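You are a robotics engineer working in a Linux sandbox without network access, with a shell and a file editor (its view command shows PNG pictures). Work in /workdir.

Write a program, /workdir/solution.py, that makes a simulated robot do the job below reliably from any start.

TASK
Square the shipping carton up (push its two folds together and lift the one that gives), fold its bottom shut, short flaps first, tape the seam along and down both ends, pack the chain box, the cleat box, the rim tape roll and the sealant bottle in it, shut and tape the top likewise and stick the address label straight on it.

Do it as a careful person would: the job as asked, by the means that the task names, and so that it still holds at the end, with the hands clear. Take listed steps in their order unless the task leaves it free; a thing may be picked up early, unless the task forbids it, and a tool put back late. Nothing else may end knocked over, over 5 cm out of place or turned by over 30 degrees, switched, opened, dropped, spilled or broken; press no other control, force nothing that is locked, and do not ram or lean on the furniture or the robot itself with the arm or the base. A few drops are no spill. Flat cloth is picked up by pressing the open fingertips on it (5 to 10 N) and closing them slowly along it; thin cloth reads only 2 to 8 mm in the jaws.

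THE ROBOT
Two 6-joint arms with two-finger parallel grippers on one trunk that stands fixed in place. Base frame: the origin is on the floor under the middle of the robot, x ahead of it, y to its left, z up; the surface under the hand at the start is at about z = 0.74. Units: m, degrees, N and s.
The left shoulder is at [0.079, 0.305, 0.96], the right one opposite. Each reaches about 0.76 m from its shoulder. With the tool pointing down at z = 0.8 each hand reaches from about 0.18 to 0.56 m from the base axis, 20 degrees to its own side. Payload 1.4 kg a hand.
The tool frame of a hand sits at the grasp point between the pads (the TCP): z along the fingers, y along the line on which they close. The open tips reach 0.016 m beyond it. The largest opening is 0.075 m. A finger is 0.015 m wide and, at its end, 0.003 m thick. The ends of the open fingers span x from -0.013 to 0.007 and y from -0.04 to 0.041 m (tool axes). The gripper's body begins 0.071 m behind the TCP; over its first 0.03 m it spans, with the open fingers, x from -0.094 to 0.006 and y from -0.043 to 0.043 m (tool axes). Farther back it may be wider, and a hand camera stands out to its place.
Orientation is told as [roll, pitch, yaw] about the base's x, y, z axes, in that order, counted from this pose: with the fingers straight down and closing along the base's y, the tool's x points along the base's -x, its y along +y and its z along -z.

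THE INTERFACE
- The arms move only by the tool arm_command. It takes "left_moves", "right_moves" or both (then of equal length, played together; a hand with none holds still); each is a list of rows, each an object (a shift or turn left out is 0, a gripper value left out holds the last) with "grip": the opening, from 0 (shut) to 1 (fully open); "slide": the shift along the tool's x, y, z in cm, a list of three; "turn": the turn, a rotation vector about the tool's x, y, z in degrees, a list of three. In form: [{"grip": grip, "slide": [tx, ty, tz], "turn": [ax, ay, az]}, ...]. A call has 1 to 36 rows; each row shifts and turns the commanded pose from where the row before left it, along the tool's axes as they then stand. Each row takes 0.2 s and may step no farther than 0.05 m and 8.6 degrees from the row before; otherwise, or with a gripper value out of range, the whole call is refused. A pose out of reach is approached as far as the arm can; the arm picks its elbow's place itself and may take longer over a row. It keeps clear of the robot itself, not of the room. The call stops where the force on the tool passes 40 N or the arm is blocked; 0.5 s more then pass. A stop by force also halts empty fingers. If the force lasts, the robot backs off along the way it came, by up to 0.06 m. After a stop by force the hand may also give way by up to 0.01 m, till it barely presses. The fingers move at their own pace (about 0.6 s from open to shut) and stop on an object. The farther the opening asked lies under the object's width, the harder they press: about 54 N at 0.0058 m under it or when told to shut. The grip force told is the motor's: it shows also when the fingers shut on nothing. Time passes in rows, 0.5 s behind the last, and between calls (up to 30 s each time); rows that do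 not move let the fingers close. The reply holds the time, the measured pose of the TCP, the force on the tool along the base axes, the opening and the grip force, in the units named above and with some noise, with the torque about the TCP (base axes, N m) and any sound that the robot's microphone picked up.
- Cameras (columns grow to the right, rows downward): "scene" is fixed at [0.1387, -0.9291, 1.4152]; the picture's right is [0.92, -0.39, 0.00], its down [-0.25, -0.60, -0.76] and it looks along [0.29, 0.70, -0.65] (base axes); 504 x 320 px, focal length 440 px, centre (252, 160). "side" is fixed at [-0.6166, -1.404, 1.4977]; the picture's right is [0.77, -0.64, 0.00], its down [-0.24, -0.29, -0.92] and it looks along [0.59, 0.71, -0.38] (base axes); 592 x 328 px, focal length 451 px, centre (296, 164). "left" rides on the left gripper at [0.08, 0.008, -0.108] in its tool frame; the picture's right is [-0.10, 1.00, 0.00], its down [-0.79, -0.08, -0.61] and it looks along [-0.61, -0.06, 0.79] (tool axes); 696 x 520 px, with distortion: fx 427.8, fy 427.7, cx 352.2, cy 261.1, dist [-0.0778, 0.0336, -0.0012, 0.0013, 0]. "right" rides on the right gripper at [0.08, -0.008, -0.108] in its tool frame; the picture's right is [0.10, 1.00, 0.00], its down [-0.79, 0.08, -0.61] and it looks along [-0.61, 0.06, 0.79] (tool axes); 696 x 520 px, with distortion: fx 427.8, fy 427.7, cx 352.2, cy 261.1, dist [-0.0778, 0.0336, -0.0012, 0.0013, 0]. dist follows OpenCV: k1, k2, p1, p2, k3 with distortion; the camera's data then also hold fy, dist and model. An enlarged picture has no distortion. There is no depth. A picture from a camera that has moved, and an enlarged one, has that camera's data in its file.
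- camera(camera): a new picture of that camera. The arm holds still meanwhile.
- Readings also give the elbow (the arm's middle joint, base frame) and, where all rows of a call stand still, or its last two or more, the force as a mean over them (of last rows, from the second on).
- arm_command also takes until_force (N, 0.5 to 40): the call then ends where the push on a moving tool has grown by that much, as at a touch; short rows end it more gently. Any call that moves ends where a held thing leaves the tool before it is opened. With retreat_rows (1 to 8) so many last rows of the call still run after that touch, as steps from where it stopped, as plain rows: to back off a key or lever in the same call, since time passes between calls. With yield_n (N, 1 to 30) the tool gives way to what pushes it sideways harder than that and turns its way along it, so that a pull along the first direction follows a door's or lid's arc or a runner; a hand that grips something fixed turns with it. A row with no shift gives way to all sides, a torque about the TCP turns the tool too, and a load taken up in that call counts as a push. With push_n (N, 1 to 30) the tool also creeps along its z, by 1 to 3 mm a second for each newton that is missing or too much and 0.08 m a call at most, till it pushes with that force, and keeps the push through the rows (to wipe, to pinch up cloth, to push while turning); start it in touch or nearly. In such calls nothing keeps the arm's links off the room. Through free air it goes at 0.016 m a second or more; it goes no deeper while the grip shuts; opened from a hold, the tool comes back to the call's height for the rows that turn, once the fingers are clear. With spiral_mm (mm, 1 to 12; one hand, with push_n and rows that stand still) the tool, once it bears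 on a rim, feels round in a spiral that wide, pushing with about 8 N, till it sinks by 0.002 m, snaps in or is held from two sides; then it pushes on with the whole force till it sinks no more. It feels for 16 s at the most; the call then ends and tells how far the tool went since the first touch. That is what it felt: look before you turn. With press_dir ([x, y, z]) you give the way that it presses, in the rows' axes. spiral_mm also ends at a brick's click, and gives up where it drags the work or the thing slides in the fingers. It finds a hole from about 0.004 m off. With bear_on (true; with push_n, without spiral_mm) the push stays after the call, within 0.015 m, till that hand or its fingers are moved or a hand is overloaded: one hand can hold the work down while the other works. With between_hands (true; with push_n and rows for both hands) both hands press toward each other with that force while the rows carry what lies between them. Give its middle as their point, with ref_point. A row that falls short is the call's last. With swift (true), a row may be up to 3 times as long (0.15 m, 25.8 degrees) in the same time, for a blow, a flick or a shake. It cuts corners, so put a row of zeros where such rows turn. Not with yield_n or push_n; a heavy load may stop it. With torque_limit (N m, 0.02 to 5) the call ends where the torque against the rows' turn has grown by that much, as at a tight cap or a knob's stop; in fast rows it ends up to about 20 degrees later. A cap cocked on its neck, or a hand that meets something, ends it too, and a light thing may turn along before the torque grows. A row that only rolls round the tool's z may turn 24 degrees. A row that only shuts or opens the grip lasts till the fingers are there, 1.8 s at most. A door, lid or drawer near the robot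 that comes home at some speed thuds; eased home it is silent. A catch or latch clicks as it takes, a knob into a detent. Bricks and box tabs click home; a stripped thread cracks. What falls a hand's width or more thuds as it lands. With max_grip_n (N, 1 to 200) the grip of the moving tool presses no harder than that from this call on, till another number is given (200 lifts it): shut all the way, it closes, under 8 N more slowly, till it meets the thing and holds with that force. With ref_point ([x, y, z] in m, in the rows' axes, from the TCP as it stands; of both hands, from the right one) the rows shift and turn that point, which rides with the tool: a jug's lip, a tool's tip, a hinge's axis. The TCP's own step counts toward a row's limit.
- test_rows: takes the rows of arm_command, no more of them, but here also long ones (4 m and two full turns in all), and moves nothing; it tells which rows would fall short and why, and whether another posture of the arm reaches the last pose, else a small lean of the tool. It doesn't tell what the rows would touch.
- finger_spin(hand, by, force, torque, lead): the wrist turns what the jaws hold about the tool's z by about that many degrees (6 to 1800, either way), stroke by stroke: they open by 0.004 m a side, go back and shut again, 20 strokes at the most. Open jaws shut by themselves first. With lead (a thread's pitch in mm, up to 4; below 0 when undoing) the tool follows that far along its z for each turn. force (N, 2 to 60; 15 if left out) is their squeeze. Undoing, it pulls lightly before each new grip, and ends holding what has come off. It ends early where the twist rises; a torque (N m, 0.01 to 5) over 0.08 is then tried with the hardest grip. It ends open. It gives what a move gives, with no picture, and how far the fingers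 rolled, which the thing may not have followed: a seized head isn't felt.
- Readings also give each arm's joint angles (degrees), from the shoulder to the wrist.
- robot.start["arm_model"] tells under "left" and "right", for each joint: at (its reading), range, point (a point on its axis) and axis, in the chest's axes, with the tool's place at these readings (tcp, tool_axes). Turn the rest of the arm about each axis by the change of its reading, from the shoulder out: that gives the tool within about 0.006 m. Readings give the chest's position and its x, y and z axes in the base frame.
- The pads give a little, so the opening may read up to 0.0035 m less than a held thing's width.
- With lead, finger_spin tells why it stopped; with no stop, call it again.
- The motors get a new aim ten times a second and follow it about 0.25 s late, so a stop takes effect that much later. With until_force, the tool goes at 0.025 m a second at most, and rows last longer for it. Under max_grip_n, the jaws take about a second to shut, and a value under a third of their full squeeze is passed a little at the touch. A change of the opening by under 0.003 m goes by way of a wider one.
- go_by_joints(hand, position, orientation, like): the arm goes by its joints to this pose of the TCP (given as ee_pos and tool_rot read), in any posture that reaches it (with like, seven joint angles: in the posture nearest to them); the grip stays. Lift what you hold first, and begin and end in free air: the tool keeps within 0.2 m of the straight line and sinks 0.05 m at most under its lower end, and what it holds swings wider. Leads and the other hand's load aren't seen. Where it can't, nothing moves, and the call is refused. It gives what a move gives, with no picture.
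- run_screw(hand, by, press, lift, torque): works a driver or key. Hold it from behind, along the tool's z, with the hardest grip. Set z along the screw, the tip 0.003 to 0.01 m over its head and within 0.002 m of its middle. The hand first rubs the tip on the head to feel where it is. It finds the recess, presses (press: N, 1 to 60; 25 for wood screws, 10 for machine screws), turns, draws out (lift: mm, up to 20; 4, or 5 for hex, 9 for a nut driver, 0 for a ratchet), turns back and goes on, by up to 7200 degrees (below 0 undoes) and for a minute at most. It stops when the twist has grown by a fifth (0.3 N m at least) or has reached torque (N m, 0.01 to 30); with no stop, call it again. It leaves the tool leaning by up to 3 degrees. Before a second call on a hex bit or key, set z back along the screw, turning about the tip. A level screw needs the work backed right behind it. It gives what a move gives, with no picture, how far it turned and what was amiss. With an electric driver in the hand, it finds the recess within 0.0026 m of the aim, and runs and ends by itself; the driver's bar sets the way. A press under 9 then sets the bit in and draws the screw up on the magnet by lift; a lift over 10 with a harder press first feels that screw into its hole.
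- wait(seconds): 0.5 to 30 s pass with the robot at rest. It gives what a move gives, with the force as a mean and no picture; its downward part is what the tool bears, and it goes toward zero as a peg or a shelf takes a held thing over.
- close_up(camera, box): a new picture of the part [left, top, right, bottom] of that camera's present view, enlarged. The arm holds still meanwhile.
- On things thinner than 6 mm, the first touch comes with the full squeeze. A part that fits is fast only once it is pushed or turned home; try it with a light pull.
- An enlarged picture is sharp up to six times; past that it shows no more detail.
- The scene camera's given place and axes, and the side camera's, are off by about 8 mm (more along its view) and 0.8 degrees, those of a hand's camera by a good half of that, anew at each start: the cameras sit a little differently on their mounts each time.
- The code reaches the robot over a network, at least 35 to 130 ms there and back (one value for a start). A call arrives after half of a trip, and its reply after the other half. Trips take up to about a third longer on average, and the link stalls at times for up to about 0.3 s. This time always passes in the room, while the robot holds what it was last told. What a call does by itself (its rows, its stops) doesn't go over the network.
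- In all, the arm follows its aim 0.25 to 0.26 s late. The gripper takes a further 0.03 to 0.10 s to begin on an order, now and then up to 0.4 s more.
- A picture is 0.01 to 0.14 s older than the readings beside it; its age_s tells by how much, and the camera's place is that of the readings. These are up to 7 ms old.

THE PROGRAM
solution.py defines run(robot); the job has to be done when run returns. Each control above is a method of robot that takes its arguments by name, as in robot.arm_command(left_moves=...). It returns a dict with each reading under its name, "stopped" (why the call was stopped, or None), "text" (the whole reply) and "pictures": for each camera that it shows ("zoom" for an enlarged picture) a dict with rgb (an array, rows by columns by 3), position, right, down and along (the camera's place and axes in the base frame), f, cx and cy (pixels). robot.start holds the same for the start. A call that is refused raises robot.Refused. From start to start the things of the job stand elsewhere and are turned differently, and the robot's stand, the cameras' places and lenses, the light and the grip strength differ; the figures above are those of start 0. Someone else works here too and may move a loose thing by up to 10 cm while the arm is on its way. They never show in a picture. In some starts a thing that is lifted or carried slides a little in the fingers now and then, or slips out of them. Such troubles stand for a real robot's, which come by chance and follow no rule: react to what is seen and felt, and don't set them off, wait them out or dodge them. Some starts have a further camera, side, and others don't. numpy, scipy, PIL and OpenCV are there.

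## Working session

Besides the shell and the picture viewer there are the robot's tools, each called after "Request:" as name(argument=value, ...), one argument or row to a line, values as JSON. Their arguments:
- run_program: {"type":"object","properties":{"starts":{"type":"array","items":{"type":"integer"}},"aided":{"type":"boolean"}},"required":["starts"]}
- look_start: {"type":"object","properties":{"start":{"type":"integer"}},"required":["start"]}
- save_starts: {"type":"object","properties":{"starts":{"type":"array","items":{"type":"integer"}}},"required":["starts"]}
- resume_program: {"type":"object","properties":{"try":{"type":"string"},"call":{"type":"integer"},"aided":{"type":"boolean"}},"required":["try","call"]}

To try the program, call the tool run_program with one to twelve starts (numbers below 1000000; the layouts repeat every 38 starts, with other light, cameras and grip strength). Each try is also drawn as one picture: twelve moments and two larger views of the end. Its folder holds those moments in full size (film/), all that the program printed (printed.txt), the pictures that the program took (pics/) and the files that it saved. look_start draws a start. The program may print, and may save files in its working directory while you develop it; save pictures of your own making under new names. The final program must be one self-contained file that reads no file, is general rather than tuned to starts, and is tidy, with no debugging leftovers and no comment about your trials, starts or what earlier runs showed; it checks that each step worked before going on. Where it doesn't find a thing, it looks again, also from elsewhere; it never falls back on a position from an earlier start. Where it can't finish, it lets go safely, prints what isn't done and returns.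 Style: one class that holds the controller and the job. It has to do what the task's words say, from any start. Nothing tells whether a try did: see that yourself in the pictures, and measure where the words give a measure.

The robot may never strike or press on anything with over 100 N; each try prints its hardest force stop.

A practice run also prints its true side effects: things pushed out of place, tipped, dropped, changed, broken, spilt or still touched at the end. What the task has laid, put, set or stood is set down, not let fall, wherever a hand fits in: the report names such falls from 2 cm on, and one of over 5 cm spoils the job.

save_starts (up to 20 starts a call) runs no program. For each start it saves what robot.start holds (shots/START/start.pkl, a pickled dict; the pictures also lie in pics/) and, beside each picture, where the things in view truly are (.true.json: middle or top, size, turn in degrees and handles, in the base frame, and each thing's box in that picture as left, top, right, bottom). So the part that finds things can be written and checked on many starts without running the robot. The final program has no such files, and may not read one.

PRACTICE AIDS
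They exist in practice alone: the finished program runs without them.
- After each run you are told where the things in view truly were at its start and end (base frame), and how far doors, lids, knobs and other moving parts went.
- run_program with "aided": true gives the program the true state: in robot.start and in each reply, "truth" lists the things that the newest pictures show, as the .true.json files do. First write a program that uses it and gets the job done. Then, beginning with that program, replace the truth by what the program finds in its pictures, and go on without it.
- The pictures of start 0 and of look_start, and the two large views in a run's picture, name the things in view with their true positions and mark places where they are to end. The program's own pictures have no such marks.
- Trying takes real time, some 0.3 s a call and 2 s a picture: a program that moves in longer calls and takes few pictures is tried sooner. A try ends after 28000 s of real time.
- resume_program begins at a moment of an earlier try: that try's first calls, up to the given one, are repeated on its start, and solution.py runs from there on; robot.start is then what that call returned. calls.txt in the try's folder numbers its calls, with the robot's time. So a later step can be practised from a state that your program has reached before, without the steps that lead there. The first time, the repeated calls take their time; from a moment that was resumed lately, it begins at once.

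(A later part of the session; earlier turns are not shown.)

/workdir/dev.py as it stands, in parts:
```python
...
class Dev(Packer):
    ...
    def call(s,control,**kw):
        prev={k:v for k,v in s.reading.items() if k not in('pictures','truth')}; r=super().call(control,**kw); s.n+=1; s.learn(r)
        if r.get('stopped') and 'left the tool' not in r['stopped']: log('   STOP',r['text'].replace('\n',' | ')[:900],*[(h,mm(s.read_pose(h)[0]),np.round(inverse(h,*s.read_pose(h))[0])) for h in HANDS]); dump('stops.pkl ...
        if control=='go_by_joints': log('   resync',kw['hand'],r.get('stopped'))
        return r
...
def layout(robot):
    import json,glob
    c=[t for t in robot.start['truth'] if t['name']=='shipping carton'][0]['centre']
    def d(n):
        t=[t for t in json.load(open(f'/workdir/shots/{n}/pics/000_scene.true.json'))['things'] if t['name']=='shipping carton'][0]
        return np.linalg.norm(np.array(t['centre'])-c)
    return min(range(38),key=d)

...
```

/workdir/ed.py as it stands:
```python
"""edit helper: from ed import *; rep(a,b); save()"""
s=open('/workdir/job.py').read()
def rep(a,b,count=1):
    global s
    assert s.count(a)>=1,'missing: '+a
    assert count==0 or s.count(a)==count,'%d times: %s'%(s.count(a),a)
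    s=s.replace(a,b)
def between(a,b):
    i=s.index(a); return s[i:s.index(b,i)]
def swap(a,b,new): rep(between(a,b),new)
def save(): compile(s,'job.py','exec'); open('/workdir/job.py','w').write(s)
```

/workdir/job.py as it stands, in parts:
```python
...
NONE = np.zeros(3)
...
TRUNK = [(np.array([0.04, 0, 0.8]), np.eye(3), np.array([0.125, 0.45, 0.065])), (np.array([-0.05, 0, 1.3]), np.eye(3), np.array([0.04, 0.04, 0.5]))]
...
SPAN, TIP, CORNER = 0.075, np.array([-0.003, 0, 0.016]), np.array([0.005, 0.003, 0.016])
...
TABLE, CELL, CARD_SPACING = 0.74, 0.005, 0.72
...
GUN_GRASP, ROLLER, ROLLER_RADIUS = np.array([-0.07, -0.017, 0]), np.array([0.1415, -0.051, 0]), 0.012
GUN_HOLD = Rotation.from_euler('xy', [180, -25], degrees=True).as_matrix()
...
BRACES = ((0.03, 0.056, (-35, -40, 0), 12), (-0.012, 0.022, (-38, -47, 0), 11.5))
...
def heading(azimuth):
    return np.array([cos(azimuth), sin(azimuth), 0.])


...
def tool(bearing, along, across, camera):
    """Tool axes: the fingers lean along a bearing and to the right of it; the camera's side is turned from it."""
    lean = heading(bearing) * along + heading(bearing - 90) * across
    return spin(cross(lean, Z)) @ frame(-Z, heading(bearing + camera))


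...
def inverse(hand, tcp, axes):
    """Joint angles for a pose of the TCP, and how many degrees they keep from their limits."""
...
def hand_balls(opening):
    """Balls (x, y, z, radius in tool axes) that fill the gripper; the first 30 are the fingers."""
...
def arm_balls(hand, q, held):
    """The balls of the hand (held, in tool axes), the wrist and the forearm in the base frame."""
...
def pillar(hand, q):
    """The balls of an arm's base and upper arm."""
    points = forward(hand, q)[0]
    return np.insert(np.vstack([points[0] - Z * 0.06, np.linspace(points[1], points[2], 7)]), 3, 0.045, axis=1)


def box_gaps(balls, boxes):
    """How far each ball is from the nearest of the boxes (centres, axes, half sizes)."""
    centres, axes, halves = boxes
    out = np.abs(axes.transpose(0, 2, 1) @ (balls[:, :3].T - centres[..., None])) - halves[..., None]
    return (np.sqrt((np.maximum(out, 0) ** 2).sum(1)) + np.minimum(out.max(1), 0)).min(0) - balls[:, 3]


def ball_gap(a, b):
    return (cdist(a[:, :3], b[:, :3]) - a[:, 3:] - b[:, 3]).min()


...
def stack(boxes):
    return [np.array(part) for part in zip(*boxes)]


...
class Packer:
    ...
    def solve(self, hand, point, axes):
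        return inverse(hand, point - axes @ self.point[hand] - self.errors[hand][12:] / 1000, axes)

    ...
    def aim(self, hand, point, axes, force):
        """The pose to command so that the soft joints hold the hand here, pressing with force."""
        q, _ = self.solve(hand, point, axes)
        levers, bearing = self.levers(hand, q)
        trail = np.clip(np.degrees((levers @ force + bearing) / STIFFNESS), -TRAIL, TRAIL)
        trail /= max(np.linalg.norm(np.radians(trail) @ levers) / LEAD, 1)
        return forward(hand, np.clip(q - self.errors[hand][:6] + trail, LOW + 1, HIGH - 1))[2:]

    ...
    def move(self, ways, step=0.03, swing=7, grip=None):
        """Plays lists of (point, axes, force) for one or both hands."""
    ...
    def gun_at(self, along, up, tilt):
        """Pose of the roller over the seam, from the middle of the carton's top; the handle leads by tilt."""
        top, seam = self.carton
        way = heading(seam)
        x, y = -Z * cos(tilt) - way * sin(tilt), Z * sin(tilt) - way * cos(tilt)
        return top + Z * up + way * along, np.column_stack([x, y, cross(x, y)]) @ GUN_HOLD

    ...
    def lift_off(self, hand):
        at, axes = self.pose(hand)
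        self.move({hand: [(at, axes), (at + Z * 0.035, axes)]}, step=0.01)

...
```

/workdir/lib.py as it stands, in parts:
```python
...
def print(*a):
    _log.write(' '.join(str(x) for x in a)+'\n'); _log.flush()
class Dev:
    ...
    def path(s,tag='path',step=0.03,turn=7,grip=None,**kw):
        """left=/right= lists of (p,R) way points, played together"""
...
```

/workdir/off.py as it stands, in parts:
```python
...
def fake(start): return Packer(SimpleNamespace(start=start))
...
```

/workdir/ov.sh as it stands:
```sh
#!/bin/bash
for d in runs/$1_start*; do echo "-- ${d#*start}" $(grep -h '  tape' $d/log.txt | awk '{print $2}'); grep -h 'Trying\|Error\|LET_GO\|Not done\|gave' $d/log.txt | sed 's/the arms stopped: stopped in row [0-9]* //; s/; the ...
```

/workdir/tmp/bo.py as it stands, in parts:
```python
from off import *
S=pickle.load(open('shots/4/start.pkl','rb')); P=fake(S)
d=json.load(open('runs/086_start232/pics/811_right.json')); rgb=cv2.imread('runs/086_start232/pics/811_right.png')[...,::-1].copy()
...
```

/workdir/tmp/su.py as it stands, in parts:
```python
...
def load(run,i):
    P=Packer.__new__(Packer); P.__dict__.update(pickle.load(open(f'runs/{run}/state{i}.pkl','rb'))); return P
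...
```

```bash
cd /workdir && D() { awk -v a=$2 -v b=$3 '{if($1>=a&&$1<=b) printf "%s:%.1f%s ",$1,$2-p,($4=="arm_command"?"":substr($4,1,3)); p=$2}' runs/$1/calls.txt; echo; }; D 083_start223 292 332; D 086_start236 262 296;  D 086_start236 340 398; D 086_start239 727 750; D 086_start241 1 2 >/dev/null; awk '/\[30[6-9]\]|\[31[0-7]\]/' runs/083_start223/trace.txt | cut -c1-120; ls runs/086_start236/film runs/086_start239/film | tr '\n' ' '
```

```text
292:0.0cam 293:2.0 294:1.8 295:3.0 296:1.6 297:1.8 298:1.0 299:3.0 300:1.8 301:2.4 302:2.2 303:1.8 304:1.2 305:2.0 306:2.0 307:3.4 308:1.2 309:3.9 310:4.0 311:5.0 312:4.2 313:4.2 314:3.0 315:1.4 316:4.0 317:3.8 318:2.5 319:1.6 320:2.4 321:1.8 322:1.2 323:1.2 324:1.8 325:0.9 326:3.0 327:2.6 328:3.0 329:7.9 330:2.0 331:8.5 332:2.4 
262:7.0 263:0.7 264:0.9 265:0.1cam 266:1.9 267:1.8 268:2.9 269:1.6 270:1.6 271:1.0 272:3.0 273:1.5 274:2.4 275:2.3 276:1.8 277:1.4 278:1.8 279:1.8 280:3.3 281:1.0 282:3.2 283:4.1 284:5.0 285:4.2 286:4.2 287:2.9 288:1.7 289:3.9 290:4.2 291:1.0 292:0.8 293:0.7 294:2.4 295:1.6wai 296:2.2 
340:1.1 341:2.0 342:1.6 343:0.9 344:7.9 345:3.3 346:6.8 347:8.1 348:1.9 349:0.8 350:0.1cam 351:1.9 352:1.7 353:3.0 354:1.6 355:1.8 356:0.9 357:3.0 358:1.6 359:2.4 360:2.2 361:1.7 362:1.2 363:2.0 364:2.0 365:3.3 366:1.0 367:2.8 368:4.0 369:5.0 370:4.2 371:4.2 372:2.9 373:1.4 374:4.0 375:3.8 376:2.4 377:1.9 378:2.6 379:0.8 380:1.8 381:1.3 382:1.2 383:1.8 384:1.2 385:2.9 386:2.6 387:3.1 388:7.8 389:2.1 390:8.8 391:1.6wai 392:1.3 393:1.7wai 394:1.4 395:0.8 396:0.7go_ 397:5.3 398:0.8go_ 
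727:0.1cam 728:1.6 729:1.8 730:3.1 731:1.6 732:1.7 733:1.0 734:2.9 735:1.8 736:2.3 737:2.2 738:0.7 739:2.2 740:1.3 741:1.8 742:2.0 743:3.3 744:1.6wai 745:1.7 746:1.0 747:0.9 748:0.8 749:1.5wai 750:1.0 
   [306] roller goal [-30 -6 16] read [-42 -7 16] true [-43 -10 15] F [1 -1 -6]  rip L95 C[6, -79] -45.0/90
   [307] lift_off:1694 |l [361 -118 963] e[-1 0 -6] a1 F[-1 1 1] w52
   [309] brace:1688 |l [416 -89 957] e[0 0 2] a1 F[-1 0 0]
   [310] brace:1689 |l [416 -89 933] e[1 0 3] a1 F[0 0 -12]
   [311] roller goal [12 -5 16] read [2 -8 16] true [3 -11 14] F [1 0 -6]  rip rip L78 C[6, -79] -45.0/90
   [312] roller goal [46 -4 16] read [38 -11 15] true [40 -14 14] F [0 1 -8]  rip rip L78 C[6, -79] -45.0/90
   [313] roller goal [80 -1 15] read [73 -10 14] true [75 -13 13] F [-1 1 -8]  rip rip L78 C[6, -79] -45.0/90
   [314] lift_off:1694 |l [414 -89 963] e[-2 -1 -5] a1 F[0 1 0]
   [315] brace:1688 |l [421 -145 959] e[0 -2 4] a0 F[0 0 0]
   [316] brace:1689 |l [421 -144 933] e[-1 -2 3] a0 F[0 0 -12]
   [317] roller goal [111 1 14] read [103 -6 13] true [106 -8 13] F [0 1 -7]  rip rip L85 C[6, -79] -45.0/90
runs/086_start236/film: 00_0s.png 01_62s.png 02_111s.png 03_216s.png 04_307s.png 05_499s.png 06_686s.png 07_996s.png 08_1168s.png 09_1446s.png 10_1693s.png 11_2039s.png  runs/086_start239/film: 00_0s.png 01_41s.png 02_108s.png 03_205s.png 04_322s.png 05_451s.png 06_712s.png 07_986s.png 08_1217s.png 09_1425s.png 10_1757s.png 11_1979s.png 
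```

```bash
cd /workdir && cat > tmp/oor.py <<'E'
from off import *
np.set_printoptions(precision=1,suppress=True,linewidth=200)
S=pickle.load(open('shots/4/start.pkl','rb')); P=fake(S)
for foot in(0,.075):
    P.things={'carton':np.r_[.405,-.152,TABLE,135,0,0,foot,0,0,90,90,90,90]}; top,seam=P.carton; way=heading(seam)
    P.point['right']=(ROLLER-GUN_GRASP)@GUN_HOLD; P.load['right']=(4.5,TIP+(np.array([.036,.009,0])-GUN_GRASP)@GUN_HOLD)
    def rep(tag,l,r):
        qs={}
        for h,(p,R,F) in(('left',l),('right',r)):
            q,m=P.solve(h,p,R); a=inverse(h,*P.aim(h,p,R,F)); qs[h]=(q,a[0]); tag+=' %s %s m%.0f cmd %s m%.0f'%(h[0],np.round(q).astype(int),m,np.round(a[0]).astype(int),a[1])
        b=lambda h,k,o:np.vstack([arm_balls(h,qs[h][k],hand_balls(o)),pillar(h,qs[h][k])])
        print(tag,'gap %.0f cmd %.0f'%tuple(1000*ball_gap(b('left',k,.03),b('right',k,.022)) for k in(0,1)),'trunk',[round(1000*box_gaps(arm_balls('left',qs['left'][k],hand_balls(.03)),stack(TRUNK)).min()) for k in(0,1)])
    at,ax=top+Z*.008+way*.05,tool(seam,-40,0,0); r=(*P.gun_at(-.04,.0135,15),-Z*7)
    rep('hold',(at,ax,-(Z+way/7)*14),r); rep('lift',(at+Z*.035,ax,NONE),r)
    for k,(along,aside,lean,force) in enumerate(BRACES):
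        at,ax=top+Z*.009+way*along+heading(seam-90)*aside,tool(seam,*lean)
        for L,tilt,up,F in(((0,22,.0135,-Z*7),(.07,43,.0135,-Z*7)),((.1,50,.0135,-Z*7),(.1,50,.0185,NONE),(.126,50,.02,NONE),(.1185,50,-.015,-way*5),(.1185,50,-.05,-way*5)))[k]:
            rep('b%d %.3f'%(k,L),(at,ax,-Z*force-way*max(.6*F@way,-2)),(*P.gun_at(L,up,tilt),F))
E
./py tmp/oor.py
```

```text
hold l [55 32 97 11 96  8] m62 cmd [ 55  37 101  20  96   8] m66 r [ 14 -19 122  13  68 -27] m53 cmd [ 14 -19 123  15  69 -27] m52 gap 41 cmd 75 trunk [82, 46]
lift l [55 29 93 18 96  8] m58 cmd [55 29 93 18 96  8] m58 r [ 14 -19 122  13  68 -27] m53 cmd [ 14 -19 123  15  69 -27] m52 gap 25 cmd 20 trunk [99, 99]
b0 0.000 l [33 46 81 20 46  2] m44 cmd [33 50 84 26 54  0] m49 r [ 32 -27 130  10  87 -25] m45 cmd [ 32 -26 130  13  87 -25] m45 gap 114 cmd 130 trunk [184, 158]
b0 0.070 l [33 46 81 20 46  2] m44 cmd [33 50 84 26 54  0] m49 r [ 75 -18 136  -2 135 -27] m39 cmd [ 75 -17 136  -1 133 -24] m39 gap 89 cmd 87 trunk [184, 158]
b1 0.100 l [36 53 72 13 41 11] m38 cmd [36 59 75 19 49  9] m41 r [ 86  -7 133  -6 147 -27] m31 cmd [ 86  -7 133  -7 144 -24] m34 gap 68 cmd 63 trunk [192, 166]
b1 0.100 l [36 53 72 13 41 11] m38 cmd [36 59 75 19 49  9] m41 r [ 86  -8 132  -5 147 -27] m31 cmd [ 86  -9 131  -6 150 -31] m28 gap 67 cmd 60 trunk [192, 166]
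b1 0.126 l [36 53 72 13 41 11] m38 cmd [36 59 75 19 49  9] m41 r [ 89  -4 127  -1 150 -24] m28 cmd [ 89  -5 126  -2 153 -27] m25 gap 63 cmd 60 trunk [192, 166]
b1 0.118 l [36 53 72 13 41 11] m38 cmd [36 59 76 21 48  9] m41 r [ 88  -1 134 -11 149 -25] m29 cmd [ 87  -2 134  -6 159 -33] m19 gap 70 cmd 73 trunk [192, 159]
b1 0.118 l [36 53 72 13 41 11] m38 cmd [36 59 76 21 48  9] m41 r [ 88   4 138 -20 149 -25] m29 cmd [ 87   3 139 -16 159 -33] m19 gap 80 cmd 81 trunk [192, 159]
hold l [55 27 87 27 96  8] m52 cmd [55 32 91 35 96  8] m53 r [ 14 -17 103  29  68 -27] m59 cmd [ 14 -16 104  32  69 -27] m56 gap 41 cmd 71 trunk [127, 83]
lift l [55 26 80 34 96  8] m45 cmd [55 26 80 34 96  8] m45 r [ 14 -17 103  29  68 -27] m59 cmd [ 14 -16 104  32  69 -27] m56 gap 25 cmd 20 trunk [155, 155]
b0 0.000 l [33 41 72 34 46  2] m37 cmd [33 45 75 40 54  0] m40 r [ 32 -24 111  26  87 -25] m62 cmd [ 32 -23 112  29  87 -25] m59 gap 114 cmd 127 trunk [206, 175]
b0 0.070 l [33 41 72 34 46  2] m37 cmd [33 45 75 40 54  0] m40 r [ 75 -20 120  16 135 -27] m43 cmd [ 75 -19 120  16 133 -24] m45 gap 85 cmd 82 trunk [206, 175]
b1 0.100 l [36 48 64 26 41 11] m30 cmd [36 53 68 33 49  9] m33 r [ 86 -11 118  12 147 -27] m31 cmd [ 86 -11 119  12 144 -24] m34 gap 61 cmd 56 trunk [208, 177]
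b1 0.100 l [36 48 64 26 41 11] m30 cmd [36 53 68 33 49  9] m33 r [ 86 -11 117  14 147 -27] m31 cmd [ 86 -12 116  12 150 -31] m28 gap 61 cmd 63 trunk [208, 177]
b1 0.126 l [36 48 64 26 41 11] m30 cmd [36 53 68 33 49  9] m33 r [ 89  -7 113  17 150 -24] m28 cmd [ 89  -8 111  16 153 -27] m25 gap 57 cmd 60 trunk [208, 177]
b1 0.118 l [36 48 64 26 41 11] m30 cmd [36 53 68 35 48  9] m33 r [ 88  -7 121   8 149 -25] m29 cmd [ 87  -8 121  12 159 -33] m19 gap 62 cmd 68 trunk [208, 171]
b1 0.118 l [36 48 64 26 41 11] m30 cmd [36 53 68 35 48  9] m33 r [ 88  -5 128   0 149 -25] m29 cmd [ 87  -6 128   4 159 -33] m19 gap 66 cmd 71 trunk [208, 171]
```

```bash
cd /workdir && cat > tmp/oor2.py <<'E'
from off import *
np.set_printoptions(precision=1,suppress=True,linewidth=200)
S=pickle.load(open('shots/4/start.pkl','rb')); P=fake(S)
P.point['right']=(ROLLER-GUN_GRASP)@GUN_HOLD; P.load['right']=(4.5,TIP+(np.array([.036,.009,0])-GUN_GRASP)@GUN_HOLD)
def near(a,b):
    g=cdist(a[:,:3],b[:,:3])-a[:,3:]-b[:,3]; i,j=np.unravel_index(g.argmin(),g.shape); return '%.0f(%d,%d)'%(1000*g.min(),i,j)
hb=hand_balls(.022); print(len(hb))
for xy in((.405,-.152),(.385,-.135),(.38,-.165),(.43,-.13)):
    P.things={'carton':np.r_[xy,TABLE,135,0,0,.075,0,0,90,90,90,90]}; top,seam=P.carton; way=heading(seam)
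    B=lambda h,p,R:(lambda q:(arm_balls(h,q,hb),pillar(h,q),q))(P.solve(h,p,R)[0])
    at,ax=top+Z*.008+way*.05,tool(seam,-40,0,0); r=B('right',*P.gun_at(-.04,.0135,15))
    print(xy,'lift',[near(np.vstack(B('left',at+by,ax)[:2]),np.vstack(r[:2])) for by in(NONE,Z*.035,-ax[:,2]*.045)],end=' ')
    along,aside,lean,force=BRACES[1]; l=B('left',top+Z*.009+way*along+heading(seam-90)*aside,tool(seam,*lean)); r=B('right',*P.gun_at(.1,.0185,50))
    print('corner',np.round(r[2]),'arms',near(np.vstack(l[:2]),np.vstack(r[:2])),'self',near(r[0][:len(hb)+3],r[1]),'fore',near(r[0][:len(hb)],r[0][-5:]),'trunk',[round(1000*box_gaps(r[0],stack([t])).min()) for t in TRUNK])
E
./py tmp/oor2.py; ./py - <<'E'
import sys; sys.path.insert(0,'/workdir')
import glob,pickle,numpy as np
for d in sorted(glob.glob('runs/08[23]_*')):
    try: s=pickle.load(open(d+'/state6.pkl','rb')); print(np.round(s['things']['carton'][:2]*1000).astype(int),np.round(s['errors']['right'][[3,4,5,12]]).astype(int),end='; ')
    except Exception: pass
E
```

```text
51
(0.405, -0.152) lift ['41(52,2)', '25(52,11)', '49(52,40)'] corner [ 86. -11. 117.  14. 147. -27.] arms 61(57,6) self 154(50,3) fore 39(44,0) trunk [200, 49]
(0.385, -0.135) lift ['41(52,2)', '25(52,11)', '49(52,40)'] corner [ 90.  -7. 113.  17. 150. -23.] arms 63(56,20) self 157(50,3) fore 39(44,0) trunk [200, 29]
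(0.38, -0.165) lift ['40(52,38)', '25(52,39)', '48(52,39)'] corner [ 91. -14. 118.  20. 151. -22.] arms 73(56,20) self 137(50,3) fore 39(44,0) trunk [200, 24]
(0.43, -0.13) lift ['42(52,2)', '26(52,11)', '50(52,40)'] corner [ 81.  -6. 114.   9. 143. -31.] arms 45(57,5) self 158(53,6) fore 40(44,0) trunk [200, 64]
[ 400 -158] [ 1  0 -1 15]; [ 398 -156] [ 4  0 -1  7]; [ 398 -147] [ 1 -1 -2  3]; [ 411 -148] [ 2 -1  2 -4]; [ 405 -148] [ 0  0  0 -1]; [ 398 -160] [ 3  0  4 10]; [ 394 -130] [ 4  2  1 11]; [ 401 -158] [ 5  0 -3 16]; [ 404 -159] [ -3   0   2 -14]; [ 399 -154] [ 2  0 -2  7]; [ 391 -145] [ -4  -2  -4 -21]; [ 394 -155] [-1  1  0 -2]; [ 392 -151] [ 2 -1  2 -3]; [ 396 -151] [ 0 -1 -3 -7]; [ 384 -143] [ 1  0 -3  0]; [ 391 -161] [ 1  1 -5  1]; [ 395 -157] [ -2   0  -2 -14]; [ 399 -150] [ 3  1 -1  1]; [ 400 -151] [ 1 -3 -4  5]; [ 399 -157] [ 2 -1 -1  9]; 
```

```bash
cd /workdir && cat > e1.py <<'E'
from ed import *
rep("""        self.move({hand: [(at, axes), (at + Z * 0.035, axes)]}, step=0.01)""","""        self.move({hand: [(at, axes), (at - axes[:, 2] * 0.05, axes)]}, step=0.01)""")
save()
E
python3 e1.py; grep -n 'lift_off' job.py; sed -i "s/if r.get('stopped') and 'left the tool' not in r\['stopped'\]:/if (r.get('stopped') and 'left the tool' not in r['stopped']) or 'out of reach' in r.get('text',''):/" dev.py; cat > solution.py <<'E'
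import sys; sys.path.insert(0,'/workdir')
from dev import *
def run(robot):
    Dev(robot,tries=4,last=11 if layout(robot)==4 else 6).run()
E
cp job.py tmp/job_087.py
```

```text
1693:        self.lift_off('left')
1698:    def lift_off(self, hand):
1806:        self.lift_off('left')
```

Request:
run_program(
  starts=[232,236,274,312],
  aided=true,
)

```text
start 232: the program ran to its end; ended at 1309 s after 607 calls; force stops 0; side effects: none; picture: runs/087_start232/film.png
truly, at the start (base frame, m): shipping carton middle [0.466, -0.256, 0.742], turned -96.0 degrees; chain box middle [0.427, 0.093, 0.754], turned -120.0 degrees; shipping carton inside top [0.419, -0.251, 0.818], turned -96.0 degrees; cleat box middle [0.46, -0.063, 0.753], turned -124.0 degrees; rim tape roll middle [0.303, 0.089, 0.753], turned 104.0 degrees; sealant bottle middle [0.296, -0.052, 0.777], turned 23.0 degrees; address label middle [0.558, -0.011, 0.815], turned -94.0 degrees; shipping carton front bottom flap middle [0.375, -0.246, 0.742], turned to 0.0 degrees (shut 90.0, open 0.0); shipping carton back bottom flap middle [0.36, -0.395, 0.751], turned to 0.0 degrees (shut 90.0, open 0.0); shipping carton left bottom flap middle [0.382, -0.217, 0.748], turned to 0.0 degrees (shut 90.0, open 0.0); shipping carton right bottom flap middle [0.36, -0.426, 0.744], turned to -0.0 degrees (shut 90.0, open 0.0); pad pin middle [0.415, 0.248, 0.766], turned 14.0 degrees; shipping carton back wall middle [0.45, -0.405, 0.751], turned to 178.0 degrees (shut 90.0, open 0.0); shipping carton left wall middle [0.469, -0.226, 0.748], turned to 2.0 degrees (shut 90.0, open 0.0); pad board middle [0.45, 0.515, 0.752], turned -90.0 degrees; shipping carton right wall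 middle [0.447, -0.435, 0.744], turned to 2.0 degrees (shut 90.0, open 0.0)
truly, at the end (base frame, m): shipping carton middle [0.46, -0.093, 0.795], turned -45.0 degrees; chain box middle [0.45, -0.168, 0.761], turned 138.0 degrees; shipping carton inside top [0.406, -0.147, 0.748], turned -45.0 degrees; cleat box middle [0.373, -0.095, 0.76], turned 122.0 degrees; rim tape roll middle [0.416, -0.145, 0.789], turned -75.0 degrees; sealant bottle middle [0.379, -0.189, 0.781], turned 98.0 degrees; address label middle [0.558, -0.011, 0.815], turned -94.0 degrees
truly, parts that move: shipping carton front bottom flap turns from 90 (shut) to 0 (open) degrees: 0 at the start, 0 to 90.4 on the way, 90.3 at the end; shipping carton back bottom flap turns from 90 (shut) to 0 (open) degrees: 0 at the start, -27.7 to 90.4 on the way, 90.2 at the end; shipping carton left bottom flap turns from 90 (shut) to 0 (open) degrees: 0 at the start, 0 to 153.1 on the way, 90 at the end; shipping carton right bottom flap turns from 90 (shut) to 0 (open) degrees: -0 at the start, -0 to 150.3 on the way, 89.9 at the end; shipping carton back wall turns from 90 (shut) to 0 (open) degrees: 178 at the start, 45 to 178 on the way, 92.3 at the end; shipping carton left wall turns from 90 (shut) to 0 (open) degrees: 2 at the start, 2 to 135 on the way, 87.7 at the end; shipping carton right wall turns from 90 (shut) to 0 (open) degrees: 2 at the start, 2 to 135 on the way, 87.7 at the end; shipping carton left top flap turns from 90 (shut) to 0 (open) degrees: 0 at the start, 0 to 0 on the way, 0 at the end

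start 236: the program ran to its end; ended at 783 s after 344 calls; force stops 0; side effects: none; picture: runs/087_start236/film.png
truly, at the start (base frame, m): shipping carton middle [0.521, -0.163, 0.742], turned -109.0 degrees; chain box middle [0.585, 0.161, 0.754], turned -153.0 degrees; shipping carton inside top [0.477, -0.148, 0.818], turned -109.0 degrees; cleat box middle [0.575, 0.282, 0.753], turned -98.0 degrees; rim tape roll middle [0.575, 0.038, 0.753], turned 7.0 degrees; sealant bottle middle [0.431, 0.017, 0.777], turned -101.0 degrees; address label middle [0.715, 0.129, 0.815], turned -83.0 degrees; shipping carton back bottom flap middle [0.387, -0.276, 0.751], turned to 0.0 degrees (shut 90.0, open 0.0); shipping carton front bottom flap middle [0.435, -0.134, 0.742], turned to 0.0 degrees (shut 90.0, open 0.0); shipping carton right bottom flap middle [0.38, -0.306, 0.744], turned to -0.0 degrees (shut 90.0, open 0.0); shipping carton left bottom flap middle [0.448, -0.107, 0.748], turned to 0.0 degrees (shut 90.0, open 0.0); shipping carton back wall middle [0.473, -0.305, 0.751], turned to 178.0 degrees (shut 90.0, open 0.0); pad pin middle [0.515, 0.398, 0.766], turned 14.0 degrees; shipping carton right wall middle [0.463, -0.334, 0.744], turned to 2.0 degrees (shut 90.0, open 0.0); shipping carton left wall middle [0.531, -0.135, 0.748], turned to 2.0 degrees (shut 90.0, open 0.0); pin board middle [0.55, 0.395, 0.754], turned -90.0 degrees
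truly, at the end (base frame, m): shipping carton middle [0.354, -0.203, 0.869], turned -44.0 degrees; chain box middle [0.585, 0.161, 0.754], turned -153.0 degrees; shipping carton inside top [0.407, -0.147, 0.916], turned -44.0 degrees; cleat box middle [0.575, 0.282, 0.753], turned -98.0 degrees; rim tape roll middle [0.575, 0.038, 0.753], turned 7.0 degrees; sealant bottle middle [0.481, 0.101, 0.777], turned -87.0 degrees; address label middle [0.715, 0.129, 0.815], turned -83.0 degrees
truly, parts that move: shipping carton back bottom flap turns from 90 (shut) to 0 (open) degrees: 0 at the start, -22.3 to 90.4 on the way, 90.4 at the end; shipping carton front bottom flap turns from 90 (shut) to 0 (open) degrees: 0 at the start, -3.6 to 90.4 on the way, 90.3 at the end; shipping carton right bottom flap turns from 90 (shut) to 0 (open) degrees: -0 at the start, -0 to 153.1 on the way, 92.4 at the end; shipping carton left bottom flap turns from 90 (shut) to 0 (open) degrees: 0 at the start, 0 to 153.2 on the way, 92.7 at the end; shipping carton back wall turns from 90 (shut) to 0 (open) degrees: 178 at the start, 45 to 178 on the way, 92.6 at the end; shipping carton right wall turns from 90 (shut) to 0 (open) degrees: 2 at the start, 2 to 135 on the way, 87.4 at the end; shipping carton left wall turns from 90 (shut) to 0 (open) degrees: 2 at the start, 2 to 135 on the way, 87.4 at the end; shipping carton back top flap turns from 90 (shut) to 0 (open) degrees: 0 at the start, 0 to 4.8 on the way, 1 at the end

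start 274: the program ran to its end; ended at 762 s after 338 calls; force stops 0; side effects: none; picture: runs/087_start274/film.png
truly, at the start (base frame, m): shipping carton middle [0.522, -0.163, 0.742], turned -109.0 degrees; chain box middle [0.585, 0.161, 0.754], turned -153.0 degrees; shipping carton inside top [0.477, -0.148, 0.818], turned -109.0 degrees; cleat box middle [0.575, 0.282, 0.753], turned -98.0 degrees; rim tape roll middle [0.575, 0.038, 0.753], turned 7.0 degrees; sealant bottle middle [0.431, 0.017, 0.777], turned -101.0 degrees; address label middle [0.715, 0.129, 0.815], turned -83.0 degrees; shipping carton back bottom flap middle [0.387, -0.276, 0.751], turned to 0.0 degrees (shut 90.0, open 0.0); shipping carton front bottom flap middle [0.435, -0.134, 0.742], turned to 0.0 degrees (shut 90.0, open 0.0); shipping carton left bottom flap middle [0.449, -0.107, 0.748], turned to 0.0 degrees (shut 90.0, open 0.0); shipping carton right bottom flap middle [0.381, -0.305, 0.744], turned to -0.0 degrees (shut 90.0, open 0.0); shipping carton back wall middle [0.473, -0.305, 0.751], turned to 178.0 degrees (shut 90.0, open 0.0); shipping carton left wall middle [0.531, -0.135, 0.748], turned to 2.0 degrees (shut 90.0, open 0.0); pad pin middle [0.515, 0.399, 0.766], turned 14.0 degrees; shipping carton back top flap middle [0.56, -0.335, 0.751], turned to 0.0 degrees (shut 90.0, open 0.0); shipping carton left top flap middle [0.614, -0.163, 0.748], turned to 0.0 degrees (shut 90.0, open 0.0)
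truly, at the end (base frame, m): shipping carton middle [0.344, -0.208, 0.869], turned -47.0 degrees; chain box middle [0.585, 0.161, 0.754], turned -153.0 degrees; shipping carton inside top [0.401, -0.156, 0.916], turned -47.0 degrees; cleat box middle [0.575, 0.282, 0.753], turned -98.0 degrees; rim tape roll middle [0.575, 0.038, 0.753], turned 7.0 degrees; sealant bottle middle [0.481, 0.1, 0.777], turned -88.0 degrees; address label middle [0.715, 0.129, 0.815], turned -83.0 degrees
truly, parts that move: shipping carton back bottom flap turns from 90 (shut) to 0 (open) degrees: 0 at the start, -22.1 to 90.4 on the way, 90.3 at the end; shipping carton front bottom flap turns from 90 (shut) to 0 (open) degrees: 0 at the start, -3.9 to 90.4 on the way, 90.3 at the end; shipping carton left bottom flap turns from 90 (shut) to 0 (open) degrees: 0 at the start, 0 to 153.7 on the way, 92.9 at the end; shipping carton right bottom flap turns from 90 (shut) to 0 (open) degrees: -0 at the start, -0 to 151.4 on the way, 91.4 at the end; shipping carton back wall turns from 90 (shut) to 0 (open) degrees: 178 at the start, 45 to 178 on the way, 92.5 at the end; shipping carton left wall turns from 90 (shut) to 0 (open) degrees: 2 at the start, 2 to 135 on the way, 87.5 at the end; shipping carton back top flap turns from 90 (shut) to 0 (open) degrees: 0 at the start, 0 to 3.2 on the way, 1 at the end; shipping carton left top flap turns from 90 (shut) to 0 (open) degrees: 0 at the start, 0 to 0 on the way, 0 at the end

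start 312: the program ran to its end; ended at 743 s after 337 calls; force stops 0; side effects: none; picture: runs/087_start312/film.png
truly, at the start (base frame, m): shipping carton middle [0.521, -0.163, 0.742], turned -109.0 degrees; chain box middle [0.585, 0.161, 0.754], turned -153.0 degrees; shipping carton inside top [0.477, -0.148, 0.818], turned -109.0 degrees; cleat box middle [0.575, 0.282, 0.753], turned -98.0 degrees; rim tape roll middle [0.575, 0.038, 0.753], turned 7.0 degrees; sealant bottle middle [0.431, 0.017, 0.777], turned -101.0 degrees; address label middle [0.715, 0.129, 0.815], turned -83.0 degrees; shipping carton back bottom flap middle [0.387, -0.276, 0.751], turned to 0.0 degrees (shut 90.0, open 0.0); shipping carton right bottom flap middle [0.38, -0.306, 0.744], turned to -0.0 degrees (shut 90.0, open 0.0); shipping carton front bottom flap middle [0.435, -0.134, 0.742], turned to 0.0 degrees (shut 90.0, open 0.0); shipping carton left bottom flap middle [0.448, -0.107, 0.748], turned to 0.0 degrees (shut 90.0, open 0.0); shipping carton back wall middle [0.473, -0.305, 0.751], turned to 178.0 degrees (shut 90.0, open 0.0); shipping carton right wall middle [0.463, -0.334, 0.744], turned to 2.0 degrees (shut 90.0, open 0.0); shipping carton left wall middle [0.531, -0.135, 0.748], turned to 2.0 degrees (shut 90.0, open 0.0); pad pin middle [0.515, 0.398, 0.766], turned 14.0 degrees; shipping carton back top flap middle [0.559, -0.335, 0.751], turned to 0.0 degrees (shut 90.0, open 0.0)
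truly, at the end (base frame, m): shipping carton middle [0.354, -0.202, 0.869], turned -46.0 degrees; chain box middle [0.585, 0.161, 0.754], turned -153.0 degrees; shipping carton inside top [0.409, -0.149, 0.916], turned -46.0 degrees; cleat box middle [0.575, 0.282, 0.753], turned -98.0 degrees; rim tape roll middle [0.575, 0.038, 0.753], turned 7.0 degrees; sealant bottle middle [0.485, 0.097, 0.777], turned -87.0 degrees; address label middle [0.715, 0.129, 0.815], turned -83.0 degrees
truly, parts that move: shipping carton back bottom flap turns from 90 (shut) to 0 (open) degrees: 0 at the start, -22.2 to 90.4 on the way, 90.3 at the end; shipping carton right bottom flap turns from 90 (shut) to 0 (open) degrees: -0 at the start, -0 to 152.1 on the way, 91.8 at the end; shipping carton front bottom flap turns from 90 (shut) to 0 (open) degrees: 0 at the start, -4.6 to 90.4 on the way, 90.3 at the end; shipping carton left bottom flap turns from 90 (shut) to 0 (open) degrees: 0 at the start, 0 to 153.2 on the way, 92.5 at the end; shipping carton back wall turns from 90 (shut) to 0 (open) degrees: 178 at the start, 45 to 178 on the way, 92.6 at the end; shipping carton right wall turns from 90 (shut) to 0 (open) degrees: 2 at the start, 2 to 135 on the way, 87.4 at the end; shipping carton left wall turns from 90 (shut) to 0 (open) degrees: 2 at the start, 2 to 135 on the way, 87.4 at the end; shipping carton back top flap turns from 90 (shut) to 0 (open) degrees: 0 at the start, 0 to 4.1 on the way, 1.1 at the end
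```

```bash
cd /workdir && ./ov.sh 087 2>&1 | tail -60; ls runs | grep 087; diff job.py tmp/job_087.py && echo same
```

```text
-- 232 ################
-- 236 ############..##
-- 274 ################
-- 312 ##############.#
087_start232
087_start236
087_start274
087_start312
same
```

```bash
cd /workdir && diff tmp/job_086.py job.py; wc -l job.py
```

```text
1037,1038c1037,1039
<         before, views, aside = self.things[name], [self.picture(hand)], 0.012 * heading(azimuth(self.goal[hand][1][:, 1]))
<         fit, *others = (self.refine(name, before + np.r_[aside * way, NONE], doubt_of(name, before) / 4, views) for way in (0, 1, -1))
---
>         before, views, aside = self.things[name], [self.picture(hand)], azimuth(self.goal[hand][1][:, 1])
>         shifts = [0.012 * ring * heading(aside + angle) for ring in range(1, 2 + bool(self.failures)) for angle in range(0, 360, 60 // ring)]
>         fit, *others = (self.refine(name, before + np.r_[by, NONE], doubt_of(name, before) / 4, views) for by in (NONE, *shifts))
1040c1041
<         if fit.share < 0.5 and fit.visible > 15:
---
>         if fit.share < 0.5 - 0.04 * self.failures and fit.visible > 15:
1050c1051
<         if fit.share < 0.4 or np.linalg.norm(fit.pose[:2] - pose[:2]) > 0.008:
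---
>         if fit.share < 0.4 - 0.04 * self.failures or np.linalg.norm(fit.pose[:2] - pose[:2]) > 0.008 + 0.001 * self.failures:
1699c1700
<         self.move({hand: [(at, axes), (at + Z * 0.035, axes)]}, step=0.01)
---
>         self.move({hand: [(at, axes), (at - axes[:, 2] * 0.05, axes)]}, step=0.01)
1997 job.py
```

```bash
cd /workdir && for r in runs/087_*; do echo "== $r"; grep -n -i -E "STOP|fail|not |again|Trouble" $r/log.txt | head -12; tail -3 $r/printed.txt; done; cat ov.sh
```

```text
== runs/087_start232
== runs/087_start236
== runs/087_start274
== runs/087_start312
#!/bin/bash
for d in runs/$1_start*; do echo "-- ${d#*start}" $(grep -h '  tape' $d/log.txt | awk '{print $2}'); grep -h 'Trying\|Error\|LET_GO\|Not done\|gave' $d/log.txt | sed 's/the arms stopped: stopped in row [0-9]* //; s/; the commanded pose.*//; s/Trying to //' | cut -c1-150; done
```

```bash
cd /workdir && cp job.py solution.py && ./py tmp/dry.py 15 24 2>&1 | tail -5; python3 -c "import ast;ast.parse(open('solution.py').read())"; grep -n "open(\|pickle\|truth" solution.py
```

```text
24 32s cpu 1354s sim lri(0.24,0.02) lse(0.24,0.12) lcl(0.31,0.28) nudge+0.03 rta0 lch(0.35,0.12) rch lcl(0.33,0.06) rcl rri rse rta0 | 
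```

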